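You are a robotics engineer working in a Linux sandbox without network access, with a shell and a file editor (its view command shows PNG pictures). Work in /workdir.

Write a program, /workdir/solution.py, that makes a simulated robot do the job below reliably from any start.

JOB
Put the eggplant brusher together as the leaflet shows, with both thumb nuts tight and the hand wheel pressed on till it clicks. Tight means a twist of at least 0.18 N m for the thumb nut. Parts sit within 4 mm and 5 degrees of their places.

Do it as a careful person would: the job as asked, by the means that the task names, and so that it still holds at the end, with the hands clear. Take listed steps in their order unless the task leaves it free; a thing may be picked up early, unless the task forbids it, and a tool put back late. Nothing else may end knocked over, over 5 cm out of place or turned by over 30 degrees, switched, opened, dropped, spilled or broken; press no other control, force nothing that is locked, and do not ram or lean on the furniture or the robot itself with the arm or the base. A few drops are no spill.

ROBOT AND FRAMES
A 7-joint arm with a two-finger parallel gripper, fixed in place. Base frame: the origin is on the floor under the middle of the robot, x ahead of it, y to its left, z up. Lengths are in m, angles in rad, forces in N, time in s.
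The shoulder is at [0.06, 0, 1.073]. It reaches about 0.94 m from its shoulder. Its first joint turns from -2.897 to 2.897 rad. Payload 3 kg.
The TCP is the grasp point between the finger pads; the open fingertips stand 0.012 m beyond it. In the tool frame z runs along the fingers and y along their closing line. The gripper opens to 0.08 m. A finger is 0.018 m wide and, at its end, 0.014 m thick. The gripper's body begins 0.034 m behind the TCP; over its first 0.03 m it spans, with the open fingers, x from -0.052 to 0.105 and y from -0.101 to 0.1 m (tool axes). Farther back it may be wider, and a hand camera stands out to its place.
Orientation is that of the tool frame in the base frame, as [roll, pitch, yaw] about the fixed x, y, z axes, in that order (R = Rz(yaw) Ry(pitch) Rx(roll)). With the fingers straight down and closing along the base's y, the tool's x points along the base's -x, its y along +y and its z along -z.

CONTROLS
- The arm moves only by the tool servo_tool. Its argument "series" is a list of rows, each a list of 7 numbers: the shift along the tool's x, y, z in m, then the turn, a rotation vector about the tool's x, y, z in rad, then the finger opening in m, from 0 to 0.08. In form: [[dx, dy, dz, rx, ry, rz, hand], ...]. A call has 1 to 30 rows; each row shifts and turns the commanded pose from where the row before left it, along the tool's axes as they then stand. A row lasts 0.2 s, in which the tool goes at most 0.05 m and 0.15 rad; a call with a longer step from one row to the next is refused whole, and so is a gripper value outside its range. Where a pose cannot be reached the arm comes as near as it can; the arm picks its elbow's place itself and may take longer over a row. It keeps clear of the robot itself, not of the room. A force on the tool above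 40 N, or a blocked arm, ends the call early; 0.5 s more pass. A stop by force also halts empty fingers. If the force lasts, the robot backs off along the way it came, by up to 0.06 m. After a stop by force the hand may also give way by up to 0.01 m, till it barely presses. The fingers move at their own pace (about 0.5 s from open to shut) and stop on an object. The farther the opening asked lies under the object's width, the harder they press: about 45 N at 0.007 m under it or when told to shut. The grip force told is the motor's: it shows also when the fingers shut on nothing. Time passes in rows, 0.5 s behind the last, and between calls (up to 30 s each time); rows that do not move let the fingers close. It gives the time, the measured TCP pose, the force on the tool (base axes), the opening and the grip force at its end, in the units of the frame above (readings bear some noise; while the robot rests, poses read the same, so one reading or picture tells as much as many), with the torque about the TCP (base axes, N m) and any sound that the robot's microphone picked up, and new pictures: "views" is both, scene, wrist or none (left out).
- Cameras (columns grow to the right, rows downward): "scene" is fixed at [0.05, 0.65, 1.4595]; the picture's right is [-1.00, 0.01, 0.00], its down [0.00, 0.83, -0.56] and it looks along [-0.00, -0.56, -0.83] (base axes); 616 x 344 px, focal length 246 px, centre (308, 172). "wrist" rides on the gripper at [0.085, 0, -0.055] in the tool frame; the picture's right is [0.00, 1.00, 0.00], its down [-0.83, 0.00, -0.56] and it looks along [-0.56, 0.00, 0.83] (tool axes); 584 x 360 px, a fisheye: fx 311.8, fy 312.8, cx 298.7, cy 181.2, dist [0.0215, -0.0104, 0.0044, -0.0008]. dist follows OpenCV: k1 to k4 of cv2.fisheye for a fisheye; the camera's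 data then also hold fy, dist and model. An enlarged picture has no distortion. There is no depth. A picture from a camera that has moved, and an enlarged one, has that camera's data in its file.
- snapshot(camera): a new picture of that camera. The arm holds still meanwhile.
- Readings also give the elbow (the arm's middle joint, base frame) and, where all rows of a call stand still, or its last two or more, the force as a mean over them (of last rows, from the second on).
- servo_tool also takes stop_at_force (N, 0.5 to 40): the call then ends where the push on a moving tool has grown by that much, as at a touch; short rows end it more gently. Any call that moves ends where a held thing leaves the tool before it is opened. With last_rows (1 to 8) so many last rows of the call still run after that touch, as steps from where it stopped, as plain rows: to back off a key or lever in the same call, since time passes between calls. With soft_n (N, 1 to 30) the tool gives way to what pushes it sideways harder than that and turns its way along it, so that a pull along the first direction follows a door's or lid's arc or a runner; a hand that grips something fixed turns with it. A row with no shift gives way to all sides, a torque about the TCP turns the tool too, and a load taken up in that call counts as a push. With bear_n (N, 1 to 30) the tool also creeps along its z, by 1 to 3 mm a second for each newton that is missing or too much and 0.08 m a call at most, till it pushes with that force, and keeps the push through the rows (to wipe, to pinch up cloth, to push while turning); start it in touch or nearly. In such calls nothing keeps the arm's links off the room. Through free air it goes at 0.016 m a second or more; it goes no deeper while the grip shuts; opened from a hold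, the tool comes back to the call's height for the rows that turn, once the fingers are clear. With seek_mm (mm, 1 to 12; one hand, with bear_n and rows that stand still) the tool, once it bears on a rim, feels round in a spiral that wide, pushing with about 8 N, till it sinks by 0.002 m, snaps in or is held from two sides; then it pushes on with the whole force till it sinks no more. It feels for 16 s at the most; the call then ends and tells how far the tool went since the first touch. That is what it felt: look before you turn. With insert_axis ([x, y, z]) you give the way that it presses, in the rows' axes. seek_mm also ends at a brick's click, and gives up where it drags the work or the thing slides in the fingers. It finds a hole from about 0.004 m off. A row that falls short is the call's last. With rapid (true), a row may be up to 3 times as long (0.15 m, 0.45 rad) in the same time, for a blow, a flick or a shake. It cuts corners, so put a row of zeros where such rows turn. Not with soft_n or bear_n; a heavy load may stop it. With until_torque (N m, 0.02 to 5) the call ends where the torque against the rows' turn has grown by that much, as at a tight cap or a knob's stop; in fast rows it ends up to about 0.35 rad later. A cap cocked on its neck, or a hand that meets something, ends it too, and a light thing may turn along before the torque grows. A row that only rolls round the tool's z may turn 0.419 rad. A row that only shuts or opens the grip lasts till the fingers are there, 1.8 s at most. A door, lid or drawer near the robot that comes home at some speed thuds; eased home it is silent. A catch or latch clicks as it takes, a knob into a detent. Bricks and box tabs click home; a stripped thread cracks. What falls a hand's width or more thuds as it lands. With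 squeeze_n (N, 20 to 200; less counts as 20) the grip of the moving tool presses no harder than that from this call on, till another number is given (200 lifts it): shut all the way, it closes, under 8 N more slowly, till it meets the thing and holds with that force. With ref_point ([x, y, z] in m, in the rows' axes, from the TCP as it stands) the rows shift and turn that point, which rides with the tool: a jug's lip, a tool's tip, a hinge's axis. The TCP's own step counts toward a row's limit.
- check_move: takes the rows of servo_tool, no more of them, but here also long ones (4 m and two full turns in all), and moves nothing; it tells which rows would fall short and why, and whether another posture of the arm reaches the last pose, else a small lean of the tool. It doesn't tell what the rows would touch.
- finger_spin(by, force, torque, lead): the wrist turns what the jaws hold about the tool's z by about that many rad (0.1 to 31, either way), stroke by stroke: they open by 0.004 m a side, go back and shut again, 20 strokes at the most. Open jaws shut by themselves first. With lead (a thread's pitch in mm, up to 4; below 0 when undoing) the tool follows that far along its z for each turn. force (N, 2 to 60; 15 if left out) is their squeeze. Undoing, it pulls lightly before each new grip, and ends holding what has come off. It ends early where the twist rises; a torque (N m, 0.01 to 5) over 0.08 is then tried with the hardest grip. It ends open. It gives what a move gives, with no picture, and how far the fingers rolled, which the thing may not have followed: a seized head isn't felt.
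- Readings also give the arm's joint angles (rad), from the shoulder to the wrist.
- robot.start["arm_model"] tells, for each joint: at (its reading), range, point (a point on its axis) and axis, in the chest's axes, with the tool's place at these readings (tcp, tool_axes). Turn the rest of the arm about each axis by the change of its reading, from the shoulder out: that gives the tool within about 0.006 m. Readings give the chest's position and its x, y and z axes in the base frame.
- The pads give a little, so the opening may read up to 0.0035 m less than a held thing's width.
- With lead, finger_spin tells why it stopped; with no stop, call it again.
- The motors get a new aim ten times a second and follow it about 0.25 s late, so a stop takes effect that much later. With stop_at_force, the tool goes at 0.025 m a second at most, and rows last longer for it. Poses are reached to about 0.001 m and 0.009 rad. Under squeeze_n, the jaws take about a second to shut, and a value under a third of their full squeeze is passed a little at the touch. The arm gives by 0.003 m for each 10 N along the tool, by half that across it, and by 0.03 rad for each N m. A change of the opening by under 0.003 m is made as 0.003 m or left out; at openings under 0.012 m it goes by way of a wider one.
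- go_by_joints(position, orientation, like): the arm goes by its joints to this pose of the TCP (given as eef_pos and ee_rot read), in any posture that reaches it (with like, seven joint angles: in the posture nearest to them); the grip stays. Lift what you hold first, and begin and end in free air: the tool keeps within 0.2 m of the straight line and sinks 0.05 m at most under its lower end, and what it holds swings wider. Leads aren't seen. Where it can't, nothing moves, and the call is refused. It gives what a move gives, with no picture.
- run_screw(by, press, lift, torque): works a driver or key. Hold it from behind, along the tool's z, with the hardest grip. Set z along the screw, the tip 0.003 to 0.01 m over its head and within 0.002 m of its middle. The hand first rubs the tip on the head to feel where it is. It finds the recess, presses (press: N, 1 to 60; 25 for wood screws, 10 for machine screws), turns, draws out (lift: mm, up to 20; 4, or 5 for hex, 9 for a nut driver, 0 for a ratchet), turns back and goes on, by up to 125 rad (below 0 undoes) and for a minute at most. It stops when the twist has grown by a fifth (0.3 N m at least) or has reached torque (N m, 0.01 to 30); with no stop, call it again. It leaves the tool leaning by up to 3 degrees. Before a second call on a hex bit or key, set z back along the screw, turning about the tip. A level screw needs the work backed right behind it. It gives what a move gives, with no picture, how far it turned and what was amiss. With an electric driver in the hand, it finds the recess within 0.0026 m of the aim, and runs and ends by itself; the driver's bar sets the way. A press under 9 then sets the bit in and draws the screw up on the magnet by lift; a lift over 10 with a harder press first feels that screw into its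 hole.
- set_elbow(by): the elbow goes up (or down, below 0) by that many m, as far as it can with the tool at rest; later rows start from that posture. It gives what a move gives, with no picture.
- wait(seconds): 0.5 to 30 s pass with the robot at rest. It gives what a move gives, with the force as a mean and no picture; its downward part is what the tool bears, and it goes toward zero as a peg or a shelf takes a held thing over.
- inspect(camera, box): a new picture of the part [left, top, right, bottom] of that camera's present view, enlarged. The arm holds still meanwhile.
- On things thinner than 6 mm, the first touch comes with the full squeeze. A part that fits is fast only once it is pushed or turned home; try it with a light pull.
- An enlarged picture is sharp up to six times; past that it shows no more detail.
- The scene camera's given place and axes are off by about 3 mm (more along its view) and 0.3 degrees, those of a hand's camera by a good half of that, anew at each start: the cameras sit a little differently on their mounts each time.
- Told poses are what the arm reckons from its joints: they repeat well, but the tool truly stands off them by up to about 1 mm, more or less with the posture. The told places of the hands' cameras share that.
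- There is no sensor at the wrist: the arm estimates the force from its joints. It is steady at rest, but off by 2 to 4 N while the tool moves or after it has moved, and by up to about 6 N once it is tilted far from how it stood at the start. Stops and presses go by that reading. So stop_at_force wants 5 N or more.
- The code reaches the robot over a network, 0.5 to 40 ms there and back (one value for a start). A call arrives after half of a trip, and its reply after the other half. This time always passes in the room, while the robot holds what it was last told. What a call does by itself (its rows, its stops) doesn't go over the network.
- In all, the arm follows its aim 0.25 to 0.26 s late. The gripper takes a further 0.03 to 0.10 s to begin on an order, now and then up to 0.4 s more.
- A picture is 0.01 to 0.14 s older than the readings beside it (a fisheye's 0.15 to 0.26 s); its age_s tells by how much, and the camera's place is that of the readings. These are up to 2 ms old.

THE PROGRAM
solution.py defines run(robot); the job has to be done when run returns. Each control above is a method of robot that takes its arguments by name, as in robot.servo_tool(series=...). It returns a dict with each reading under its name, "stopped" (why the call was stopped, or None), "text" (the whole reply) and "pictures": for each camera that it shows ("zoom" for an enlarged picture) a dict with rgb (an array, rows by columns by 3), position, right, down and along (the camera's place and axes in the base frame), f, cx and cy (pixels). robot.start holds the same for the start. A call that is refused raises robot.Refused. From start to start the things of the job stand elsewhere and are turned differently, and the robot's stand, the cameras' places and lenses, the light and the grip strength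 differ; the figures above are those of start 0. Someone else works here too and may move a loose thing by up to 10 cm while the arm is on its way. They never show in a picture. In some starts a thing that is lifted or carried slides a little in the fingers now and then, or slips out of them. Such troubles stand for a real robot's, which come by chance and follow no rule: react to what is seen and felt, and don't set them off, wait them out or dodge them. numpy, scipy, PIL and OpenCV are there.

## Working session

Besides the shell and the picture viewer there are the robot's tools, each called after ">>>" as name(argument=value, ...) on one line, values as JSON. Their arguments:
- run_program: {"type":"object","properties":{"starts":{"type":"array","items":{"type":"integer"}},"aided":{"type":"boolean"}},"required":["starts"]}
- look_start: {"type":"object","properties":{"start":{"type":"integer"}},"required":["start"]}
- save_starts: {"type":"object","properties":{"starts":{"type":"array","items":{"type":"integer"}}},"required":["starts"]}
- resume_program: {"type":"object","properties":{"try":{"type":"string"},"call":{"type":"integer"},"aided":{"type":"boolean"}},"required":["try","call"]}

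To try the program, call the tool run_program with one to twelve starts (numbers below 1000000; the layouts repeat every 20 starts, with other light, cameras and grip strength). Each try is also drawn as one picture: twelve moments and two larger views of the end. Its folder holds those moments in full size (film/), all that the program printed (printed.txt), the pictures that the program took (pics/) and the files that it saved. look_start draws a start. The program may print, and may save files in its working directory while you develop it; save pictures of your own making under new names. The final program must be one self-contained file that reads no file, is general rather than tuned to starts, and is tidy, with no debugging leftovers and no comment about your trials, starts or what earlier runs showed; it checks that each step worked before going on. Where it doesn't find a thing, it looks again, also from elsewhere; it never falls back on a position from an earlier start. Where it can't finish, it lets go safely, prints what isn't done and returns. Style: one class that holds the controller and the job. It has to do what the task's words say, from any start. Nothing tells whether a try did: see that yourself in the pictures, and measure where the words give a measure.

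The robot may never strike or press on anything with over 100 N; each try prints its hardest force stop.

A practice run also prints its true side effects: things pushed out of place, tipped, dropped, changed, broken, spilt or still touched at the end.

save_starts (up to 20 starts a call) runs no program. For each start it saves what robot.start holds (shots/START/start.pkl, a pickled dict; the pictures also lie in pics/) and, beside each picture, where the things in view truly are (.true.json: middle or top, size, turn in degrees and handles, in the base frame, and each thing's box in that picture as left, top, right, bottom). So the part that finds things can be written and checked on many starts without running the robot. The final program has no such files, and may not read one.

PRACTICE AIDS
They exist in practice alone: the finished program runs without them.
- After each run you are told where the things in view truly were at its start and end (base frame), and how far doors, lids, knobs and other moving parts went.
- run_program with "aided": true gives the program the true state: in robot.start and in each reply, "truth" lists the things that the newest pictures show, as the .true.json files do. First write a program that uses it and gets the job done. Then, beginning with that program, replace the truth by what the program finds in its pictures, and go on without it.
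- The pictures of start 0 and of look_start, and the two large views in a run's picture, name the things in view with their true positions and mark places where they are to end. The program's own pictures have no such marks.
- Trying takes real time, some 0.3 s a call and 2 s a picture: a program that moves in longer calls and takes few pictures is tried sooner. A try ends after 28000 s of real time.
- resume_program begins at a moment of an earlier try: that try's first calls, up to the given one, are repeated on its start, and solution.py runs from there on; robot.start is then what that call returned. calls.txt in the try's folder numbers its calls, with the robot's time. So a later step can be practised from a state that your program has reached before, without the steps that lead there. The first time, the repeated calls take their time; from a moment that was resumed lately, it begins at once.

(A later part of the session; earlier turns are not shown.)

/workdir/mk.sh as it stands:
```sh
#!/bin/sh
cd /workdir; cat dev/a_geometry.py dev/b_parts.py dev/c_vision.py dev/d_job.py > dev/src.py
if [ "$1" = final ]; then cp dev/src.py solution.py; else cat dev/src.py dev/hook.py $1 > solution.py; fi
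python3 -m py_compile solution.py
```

```bash
cd /workdir; sed -n 640,1000p dev/d_job.py
```

```text
                goal = goals[plan.index]
                yield goal, plan
                costs[[norm((T - goal)[:3, 3]) < 0.02 and attitude_gap(kind, T, goal) < 20 for T in goals]] = np.inf

    def plan_aside(self, thing, seat, tumble=True):
        """A move to a free spot from which the thing can be taken for its seat, or else as near to that as can be.

        tumble: a thing that lies the right way up may be laid down in another way.
        """
        kind = thing.kind
        now = levelled(kind, self.tool @ self.hold.T if thing is self.held else thing.T)[:3, :3]
        homes = seat.poses[:1] if kind.axis != 0 else seat.poses[::len(seat.poses) // 7 + 1]
        rests = kind.rests[:1] if favour(kind, now) and not tumble else kind.rests[:2]
        ways = [[R @ home[:3, :3] for home in homes] for R in rests] + [[now]]
        for rank, way in enumerate(ways):
            plans = []
            for goal, plan in islice(self.plan_rests(thing, way), 12):
                plan.cost += 150 * rank
                if self.serves(thing, goal, seat, ways[:rank]):
                    return plan
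                plans.append(plan)
            if plans:
                return plans[len(thing.trail) % len(plans)]
        return None

    def plan_drag(self, thing, plumb):
        """A slide into the open, unless the thing would topple or roll far.

        plumb: only if that frees a grip, with upright fingers, and not for a round thing on its side.
        """
        def merit(way):
            if not self.on_bench(corners + way, 0.01).all():
                return -np.inf
            room = self.room(shifted(thing.T @ kind.grips[good], way), kind.widths[good] + 0.008, around).max()
            rolled = norm(np.cross(way, thing.T[:3, kind.axis])) if rolls else 0
            return min(room, 0.008) - 0.1 * rolled if room > 0 or not plumb else -np.inf

        kind = thing.kind
        corners, around = apply(thing.T, kind.corners), self.obstacles(apply(thing.T, kind.middle), thing)
        good = np.argsort(kind.costs + lean(thing.T @ kind.grips))[:40]
        rolls = kind.axis is not None and abs(thing.T[2, kind.axis]) < 0.5
        if np.ptp(corners[:, 2]) > (0.045 if rolls else 0.035) or thing.name == "pan" or rolls and plumb:
            return None
        return self.plan_slide(thing, merit, 0.14, 12, plumb)

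    def plan_ledge(self, thing):
        """A slide of the fallen guard to where a corner of it stands out over the bench's edge, or nearer to that."""
        def merit(way):
            safe = self.on_bench(centre + way + 0.4 * (corners - centre), 0).all()
            return min(-inset(self.outline, corners + way).min(), 0.045) if safe else -np.inf

        corners, centre = apply(thing.T, thing.kind.corners), apply(thing.T, thing.kind.middle)
        return self.plan_slide(thing, merit, 0.3, 3, False) if abs(thing.T[2, 1]) > 0.5 else None

    def plan_slide(self, thing, merit, longest, step, plumb):
        """The free straight way of most merit, out of headings a step apart, and where to bear on the thing for it."""
        kind, centre = thing.kind, apply(thing.T, thing.kind.middle)
        around = self.obstacles(centre + (longest - 0.14) * np.r_[np.eye(3), -np.eye(3)], thing)
        lifted = shifted(thing.T, 0.0025 * UP)
        least = min(clearance(lifted[None], kind.blocks, around)[0], 0.0015) - 0.0007
        options = []
        for heading in range(0, 360, step):
            ways = np.arange(0.005, longest + MM, 0.005)[:, None] * angles(z=heading)[:, 0]
            places = shifted(np.tile(lifted, (len(ways), 1, 1)), ways)
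            gaps = np.minimum.accumulate(clearance(places, kind.blocks, around))
            for way, gap in zip(ways[gaps > least][3::3], gaps[3::3]):
                been = any(norm(centre + way - place) < 0.02 for place in thing.trail)
                far = max(norm((centre + way - self.shoulder)[:2]) - 0.7, 0)
                worth = merit(way) + 0.5 * min(gap, 0.002) - 0.025 * norm(way) - 0.02 * been - 0.1 * far
                options += [(worth, way)] * int(np.isfinite(worth))
        over = fingertips_on(thing, [(0, 0)] if plumb else [*product((0, 12, -12, 20, -20), (0, 4, -4)),
                                                            *product([0], (12, -12, 25, -25))])
        for worth, way in sorted(options, key=lambda o: -o[0])[:20]:
            touches = shifted(over, -0.004 * unit(way))  # borne on behind its middle, it won't trip forward
            room = self.room(touches, np.zeros(len(touches)), around, [share * way for share in (0, 0.33, 0.67, 1)])
            cost = crowding(room, 0.002 * plumb) + lean(touches) - 500 * np.minimum(room, 0.015)
            fine = np.flatnonzero(np.isfinite(cost))
            if len(fine):
                fine = fine[self.reaches(touches[fine], shifted(touches[fine], way), self.raised(touches[fine]))]
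            if len(fine):
                return Bag(cost=-5000 * worth, touch=touches[fine[np.argmin(cost[fine])]], way=way)
        return None

    def plan_pry(self, thing, seat):
        """A pinch with the fingers askew on a long edge of the fallen guard, and the way that swings it upright."""
        kind = thing.kind
        few, backs = (lean(kind.grips) < 50) & (kind.grips[:, 2, 3] > 0.075), (-7, 0, 5, 10, 13)
        pinches = np.concatenate([drawn(0, 0, back) @ kind.grips[few] for back in backs])
        costs = np.concatenate([kind.costs[few] + 3 * back for back in backs]) + lean(pinches)
        options = []
        for T, roll in product((thing.T, thing.T @ drawn(0, 0, 85, angles(x=180))), range(0, 81, 10)):
            rise = -np.degrees(np.arctan2(T[2, 1], T[2, 2]))
            grips, gaps = askew(pinches, roll * np.sign(rise))
            fine = np.flatnonzero((gaps < 0.068) & (lean(T @ grips) < MOST_LEAN))
            if roll < abs(rise) < 100 and len(fine):
                cost, margins = self.pick_costs(thing, T @ grips[fine], gaps[fine].round(3), dip=20)
                options += [Bag(cost=c + costs[i] + 2 * roll, T=T, rise=rise, roll=roll * np.sign(rise), seat=seat,
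                                pinch=pinches[i], grip=grips[i], width=gaps[i], margin=m)
                            for i, c, m in zip(fine, cost, margins) if np.isfinite(c)]
        around, shares = self.obstacles(thing.T[:3, 3], thing, dip=20), np.linspace(0, 1, 9)
        for plan in sorted(options, key=lambda plan: plan.cost)[:60]:
            grips, gaps = map(np.array, zip(*(askew(plan.pinch, (1 - share) * plan.roll) for share in shares)))
            arc = np.array([plan.T @ pose(R=angles(x=share * plan.rise)) for share in shares]) @ grips
            for drift in (0, 0.3, 0.6, 1):  # where the arc meets things, the foot is drawn after the hand
                tools = shifted(arc, drift * shares[:, None] * (arc[0] - arc)[:, :3, 3] * (1, 1, 0))
                plates = tools @ inv(grips)
                if ((self.room(tools, gaps, around) > 0).all() and not self.snags(thing, plates)
                        and self.on_bench(plates[-1, :3, 3], 0.01) and self.reaches(tools).all()):
                    thing.T, plan.path = plan.T, inv(plan.T) @ tools[1:]
                    return plan
        return None

    def spare(self, thing, seat, frames):
        """For poses of the frame: the reach and the room left over when a part is brought to its seat plumb."""
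        radii = np.arange(0.5, 1, 0.002)
        ladder = np.array([pose((self.shoulder[0] + r, self.shoulder[1], self.bench + 0.09), DOWN) for r in radii])
        span = radii[self.reaches(ladder)].max() - thing.reserve
        kind, home = seat.kind, max(seat.poses, key=lambda T: T[2, 2])
        around = self.obstacles(frames[:, :3, 3], thing, *self.carried(self.frame))
        before = frames @ shifted(home, seat.entry)
        best = np.full(len(frames), -np.inf)
        good = np.argsort(kind.costs + 1.4 * lean(home @ kind.grips), kind="stable")[:80]
        room = self.room(home @ kind.grips[good], kind.widths[good] + 0.0036, self.frame_blocks(), (0 * UP, seat.entry))
        for i in good[room > min(room.max() - MM, 0)][:6]:
            tools = np.concatenate([frames @ home, before]) @ kind.grips[i]
            reach = span - norm((tools[:, :3, 3] - self.shoulder)[:, :2], axis=1)
            room = clearance(tools, hand(kind.widths[i] + 0.008), around)
            best = np.maximum(best, np.minimum(reach, room).reshape(2, -1).min(0))
        return np.minimum(best, clearance(before, kind.blocks, around))

    def plan_shift(self, thing, seat):
        """A move of the frame that leaves more to spare at a seat."""
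        return self.plan_pull(lambda frames: self.spare(thing, seat, frames)).first

    def plan_retreat(self, thing, seat):
        """A move of the frame that makes room for the hand to grip a part beside it, or else to drag it."""
        def leeway(frames):
            poses = (inv(frames)[:, None] @ tools[fine]).reshape(-1, 4, 4)
            room = self.room(poses, np.tile(openings[fine], len(frames)), self.frame_blocks()).reshape(len(frames), -1)
            return np.minimum(room.max(1), self.spare(thing, seat, frames) + 0.003)

        kind, around = thing.kind, self.obstacles(thing.T[:3, 3], thing, *self.carried(self.frame))
        good = np.argsort(kind.costs + lean(thing.T @ kind.grips), kind="stable")[:60]
        over = fingertips_on(thing, [(0, 0)])
        for tools, openings in ((thing.T @ kind.grips[good], kind.widths[good] + 0.008), (over, np.zeros(len(over)))):
            free = self.room(tools, openings, around) > 0.002
            fine = np.flatnonzero(free & self.reaches(tools, self.raised(tools)))[:12]
            best = self.plan_pull(leeway) if len(fine) else None
            if best and best.leeway > 0.002:
                return best.first
        return None

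    def plan_release(self, thing, seat):
        """A move of the frame away from a part that is wedged against it."""
        def leeway(frames):
            gaps = clearance(inv(frames) @ thing.T, thing.kind.blocks, self.frame_blocks())
            return np.minimum(gaps - 0.005, self.spare(thing, seat, frames) + 0.003)

        return self.plan_pull(leeway).first

    def frame_blocks(self):
        return gather([(self.frame.kind.blocks, np.eye(4))] + [(t.kind.blocks, t.home) for t in self.things if t.seat])

    def pulls(self, T):
        """The pulls at its walls that the frame has room for if it stands at a pose; it swings round as it follows."""
        frame, kind = self.frame, self.frame.kind
        grips = kind.grips[lean(T @ kind.grips) < 35]
        for keeper in (t for t in self.things if t.seat and t.name == "keeper"):  # the pads must shut on the wall alone
            grips = grips[clearance(grips, blocks(fingers(0)), gather([(keeper.kind.blocks, keeper.home)])) > 0.0025]
        kept, frame.T = frame.T, T
        body, around = self.frame_blocks(), self.obstacles(T[:3, 3], *self.carried(frame))
        costs, margins = self.pick_costs(frame, T @ grips, np.full(len(grips), kind.widths[0]))
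        frame.T = kept
        costs += lean(T @ grips)
        lifted = shifted(T, 0.007 * UP)
        least = min(clearance(lifted[None], body, around)[0] - 0.001, 0.005)
        ways = np.array([cm / 100 * angles(z=heading)[:, 0] for cm in range(1, 7) for heading in range(0, 360, 15)])
        for spot in np.unique(grips[np.isfinite(costs), :3, 3], axis=0):
            i = np.argmin(np.where(norm(grips[:, :3, 3] - spot, axis=1) < MM, costs, np.inf))
            pick = T @ grips[i]
            arm = (pick - T)[:3, 3] * (1, 1, 0)
            moves = np.array([[pose(pick[:3, 3] + s * way, turn(s * np.cross(arm, way) / (arm @ arm + FRAME_DRAG ** 2)))
                               @ pose(-pick[:3, 3]) for way in ways] for s in (0.33, 0.67, 1)])
            gaps = np.minimum(clearance((moves @ lifted).reshape(-1, 4, 4), body, around),
                              clearance((moves @ pick).reshape(-1, 4, 4), hand(0.03), around)).reshape(3, -1).min(0)
            middles = (moves[-1] @ T)[:, :3, 3]
            fine = (gaps > least) & self.on_bench(middles, 0.11) & (norm(middles - self.centre, axis=1) < 0.15)
            for k in np.flatnonzero(fine & self.reaches(moves[-1] @ pick)):
                yield Bag(cost=0, grip=grips[i], width=kind.widths[0], margin=margins[i], move=moves[-1, k],
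                          effort=0.0005 + 0.03 * norm(ways[k]))

    def plan_pull(self, leeway):
        """The first of the few short pulls at the frame that gain most leeway."""
        now = leeway(self.frame.T[None])[0]
        best = Bag(T=self.frame.T, first=None, effort=0.0, leeway=now, worth=now + 0.0015)
        front = [best]
        for depth in range(5):
            if best.leeway > (0.001 if depth else 0.004):
                break
            reached = [Bag(T=pull.move @ node.T, first=node.first or pull, effort=node.effort + pull.effort)
                       for node in front for pull in self.pulls(node.T)]
            for first in range(0, len(reached), 200):
                some = reached[first:first + 200]
                for node, value in zip(some, leeway(np.array([node.T for node in some]))):
                    node.leeway, node.worth = value, min(value, 0.012) - node.effort
            front = []
            for node in sorted(reached, key=lambda node: -node.worth):
                if len(front) < 6 and all(norm((node.T - other.T)[:3] * (0.1, 0.1, 0, 1)) > 0.04 for other in front):
                    front.append(node)
            best = max([best] + front, key=lambda node: node.worth)
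        return best

    def next_move(self, thing, seat):
        """The best move for a loose part, as (cost, action, plan); what twice failed to move it is passed over."""
        shift, retreat, release = ((self.shift_frame, planner, seat)
                                   for planner in (self.plan_shift, self.plan_retreat, self.plan_release))
        if thing is self.guard:
            remedies = [shift, (self.pry, self.plan_pry, seat), (self.drag, self.plan_ledge), retreat, release]
        else:
            remedies = [shift, (self.lay_aside, self.plan_aside, seat, False), (self.drag, self.plan_drag, True),
                        retreat, (self.drag, self.plan_drag, False), (self.lay_aside, self.plan_aside, seat, True),
                        release]
        futile = sum(norm(apply(thing.T, thing.kind.middle) - place) < 0.005 for place in thing.trail) // 2
        moves = []
        for rank, (action, planner, *arguments) in enumerate([(self.fetch, self.plan_seat, seat)] + remedies):
            plan = planner(thing, *arguments)
            if plan:
                moves.append((1000 * rank + plan.cost, action, plan))
                if rank == 0 or len(moves) > futile:
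                    return moves[-1]
        return moves[futile % len(moves)] if moves else (np.inf, None, None)

    # ------------------------------------------------------------ handling parts

    def reach_for(self, thing, plan):
        """Looks once more from just above, and brings the open fingers round the thing."""
        self.set_opening(plan.width + plan.margin)
        self.travel(shifted(backed(thing.T @ plan.grip), 0.04 * UP))
        thing.T = self.still_there(thing)
        self.creep(backed(thing.T @ plan.grip))
        self.creep(thing.T @ plan.grip)

    def shut_on(self, thing, plan):
        self.set_opening(0)
        if not max(plan.width - 0.0045, 0.0007) < self.state["finger_gap"] < plan.width + 0.003:
            self.set_opening(plan.width + plan.margin)
            raise Setback(f"the fingers missed the {thing.name}")

    def take_hold(self, thing, plan):
        """Grips a part and notes how it looks between the fingers, so that a slide will show."""
        self.shut_on(thing, plan)
        miss = apply(inv(self.tool), (thing.T @ plan.grip)[:3, 3]) * (1, 0, 1)
        T = shifted(inv(plan.grip), miss)
        self.held = thing
        self.hold = Bag(T=T, seen=T, origin=thing.T, gap=self.state["finger_gap"], width=plan.width, tries=0)
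        if self.screened(thing, self.tool[None])[0]:
            return
        if self.check_hold(-0.05) < 0.3:
            self.let_go(plan.margin)
            raise Setback(f"the {thing.name} is not between the fingers as it should be")
        if norm(apply(self.hold.T, thing.kind.middle) - apply(T, thing.kind.middle)) < 0.004:
            self.hold.T = T

    def lift(self, thing, plan):
        if not self.glide(shifted(self.aim, 0.03 * UP), step=0.005, stop_at_force=15):
            self.let_go(plan.margin)
            raise Setback(f"the {thing.name} does not come free")

    def still_there(self, thing):
        view = self.picture(apply(thing.T, thing.kind.middle), thing.kind.size / 2 + 0.02)
        fit = self.remeasure(thing, [view], (1, 1, 0.3, 0.2, 0.2, 0.7))
        if fit.seen < 0.25:
            return thing.T
        if fit.denied or norm(fit.T[:3, 3] - thing.T[:3, 3]) > 0.003:
            raise Setback(f"the {thing.name} has been moved")
        return fit.T

    def check_hold(self, doubt=0.05):
        """Sees how the held thing has moved in the fingers; gives the share of its edges that bear that out."""
        kind, hold = self.held.kind, self.hold
        view = self.picture(apply(self.tool @ hold.T, kind.middle), kind.size / 2 + 0.015)
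        around = [(t.kind.blocks, t.T) for t in self.others()]
        T, share = follow_hold(view, kind, self.tool @ hold.seen, self.tool, around, doubt)
        hold.T, hold.seen = inv(self.tool) @ T @ inv(hold.seen) @ hold.T, inv(self.tool) @ T
        return share

    def sight_frame(self, views):
        """Measures the frame anew, and searches round its place if it fits poorly there; tells whether it was seen."""
        if self.held:
            for view in views:
                load = view.told @ inv(self.camera) @ self.hold.T
                view.near = gather([(view.near, np.eye(4)), (self.held.kind.blocks, load)])
        fit = self.remeasure(self.frame, views, STANDING)
        if fit.quality < 0.6:
            find = detect(views, self.frame.kind, self.beside(self.frame), self.bench, LEVEL, guess=self.frame.T,
                          like=self.station)
            if find and find.quality > fit.quality + 0.15:
                level = levelled(self.frame.kind, find.T)
                self.frame.T = pose(find.T[:3, 3] * (1, 1, 0) + self.bench * UP, level[:3, :3])
                fit = self.remeasure(self.frame, views, STANDING)
        if fit.quality > 0.35:
            self.frame.T = fit.T
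        return fit.quality > 0.35

    def let_go(self, margin):
        self.held.T, self.held = self.tool @ self.hold.T, None
        self.set_opening(self.hold.width + margin)
        self.move(backed(self.aim), step=0.005)
        self.rise()

    def set_down(self, plan):
        """Lowers the held thing onto the bench till it touches; after a setback from higher up."""
        self.carry(shifted(plan.goal, 0.025 * min(self.tries, 2) * UP) @ inv(self.hold.T))
        self.check_hold()
        put = plan.goal @ inv(self.hold.T)
        if self.glide(shifted(put, 0.008 * UP), step=0.005, stop_at_force=9):
            self.glide(shifted(put, -0.01 * UP), step=0.002, stop_at_force=6)
        self.let_go(plan.release)

    def fetch(self, thing, plan):
        """Takes up a part for its seat; one that is already part of the way in is only gripped."""
        self.reach_for(thing, plan)
        self.take_hold(thing, plan)
        if not any(self.started(thing.T, seat) for seat in SEATS if seat.kind is thing.kind):
            self.lift(thing, plan)

    def pry(self, thing, plan):
        """Swings the fallen guard onto its long edge, and slides the loosened fingers along it to a deep grip."""
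        thing.trail.append(apply(thing.T, thing.kind.middle))
        self.reach_for(thing, plan)
        self.set_opening(0)
        self.follow(thing.T @ plan.path, step=0.005)
        self.glide(shifted(self.aim, -0.004 * UP), step=0.002, stop_at_force=5)
        thing.T = self.tool @ inv(plan.pinch)
        plan = self.plan_seat(thing, plan.seat, self.tool[:3, 1]) or Bag(grip=plan.pinch, width=0.005, margin=0.005)
        self.set_opening(plan.width + 0.005)
        self.glide(thing.T @ plan.grip, step=0.005, stop_at_force=9)
        self.take_hold(thing, plan)
        self.hold.T = self.hold.seen
        self.lift(thing, plan)

    def lay_aside(self, thing, plan):
        thing.trail.append(apply(thing.T, thing.kind.middle))
        self.reach_for(thing, plan)
        self.take_hold(thing, plan)
        self.lift(thing, plan)
        self.set_down(plan)

    def drag(self, thing, plan):
        thing.trail.append(apply(thing.T, thing.kind.middle))
        self.set_opening(0)
        self.travel(shifted(plan.touch, 0.06 * UP))
        self.still_there(thing)
        self.creep(shifted(plan.touch, 0.006 * UP))
        if not self.glide(shifted(plan.touch, -0.006 * UP), step=0.001, stop_at_force=5):
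            self.glide(shifted(self.aim, -0.002 * UP))
            self.glide(shifted(self.aim, plan.way), step=0.005, stop_at_force=15)
        thing.T = shifted(thing.T, (self.tool - plan.touch)[:3, 3] * (1, 1, 0))
        self.move(backed(self.aim), step=0.005)
        self.rise()
```

```bash
cd /workdir; ./mk.sh final; cp solution.py dev/final_c.py; awk 'length>120{print FILENAME": "FNR}' solution.py; grep -n -i "truth\|open(\|pickle\|debug\|start [0-9]\|run [0-9]\|trial" solution.py; grep -n "print(" solution.py; head -30 solution.py; wc -l solution.py
```

```text
735:        trials = [pose(middle + chance.normal(0, 0.1 * scale * kind.size, 3), turn(chance.normal(0, 0.35 * scale, 3)))
737:        fit = measure(views, maps, kind, max(trials, key=lambda T: agreement(maps, kind, T)[0]), others, FREE)
2069:        print(f"The {seat.name} is in place.")
2099:                print(setback)
2118:        print(f"Not done: {undone}" if undone else "The brusher is assembled.")
"""Assembles the eggplant brusher: pan, brushes, keepers, thumb nuts, hand wheel, splash guard.

Every thing is found by its colour and outline in the hand camera's pictures and then measured by
fitting its edges. Grips are chosen against a block model of the hand and of what stands around.
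Drawings of the parts are in mm and degrees; all else is in m and rad.
"""
from itertools import islice, product
from types import SimpleNamespace as Bag

import cv2
import numpy as np
from scipy.spatial.transform import Rotation

MM = 1e-3
UP = np.array([0.0, 0.0, 1.0])
DOWN = np.diag([-1.0, 1.0, -1.0])  # the tool's axes with the fingers straight down
MOST_LEAN = 62  # degrees by which the fingers may be off plumb
inv = np.linalg.inv
norm = np.linalg.norm


# ---------------------------------------------------------------- geometry

def turn(vector):
    return Rotation.from_rotvec(vector).as_matrix()


def turn_vector(R):
    return Rotation.from_matrix(R).as_rotvec()

2163 solution.py
```

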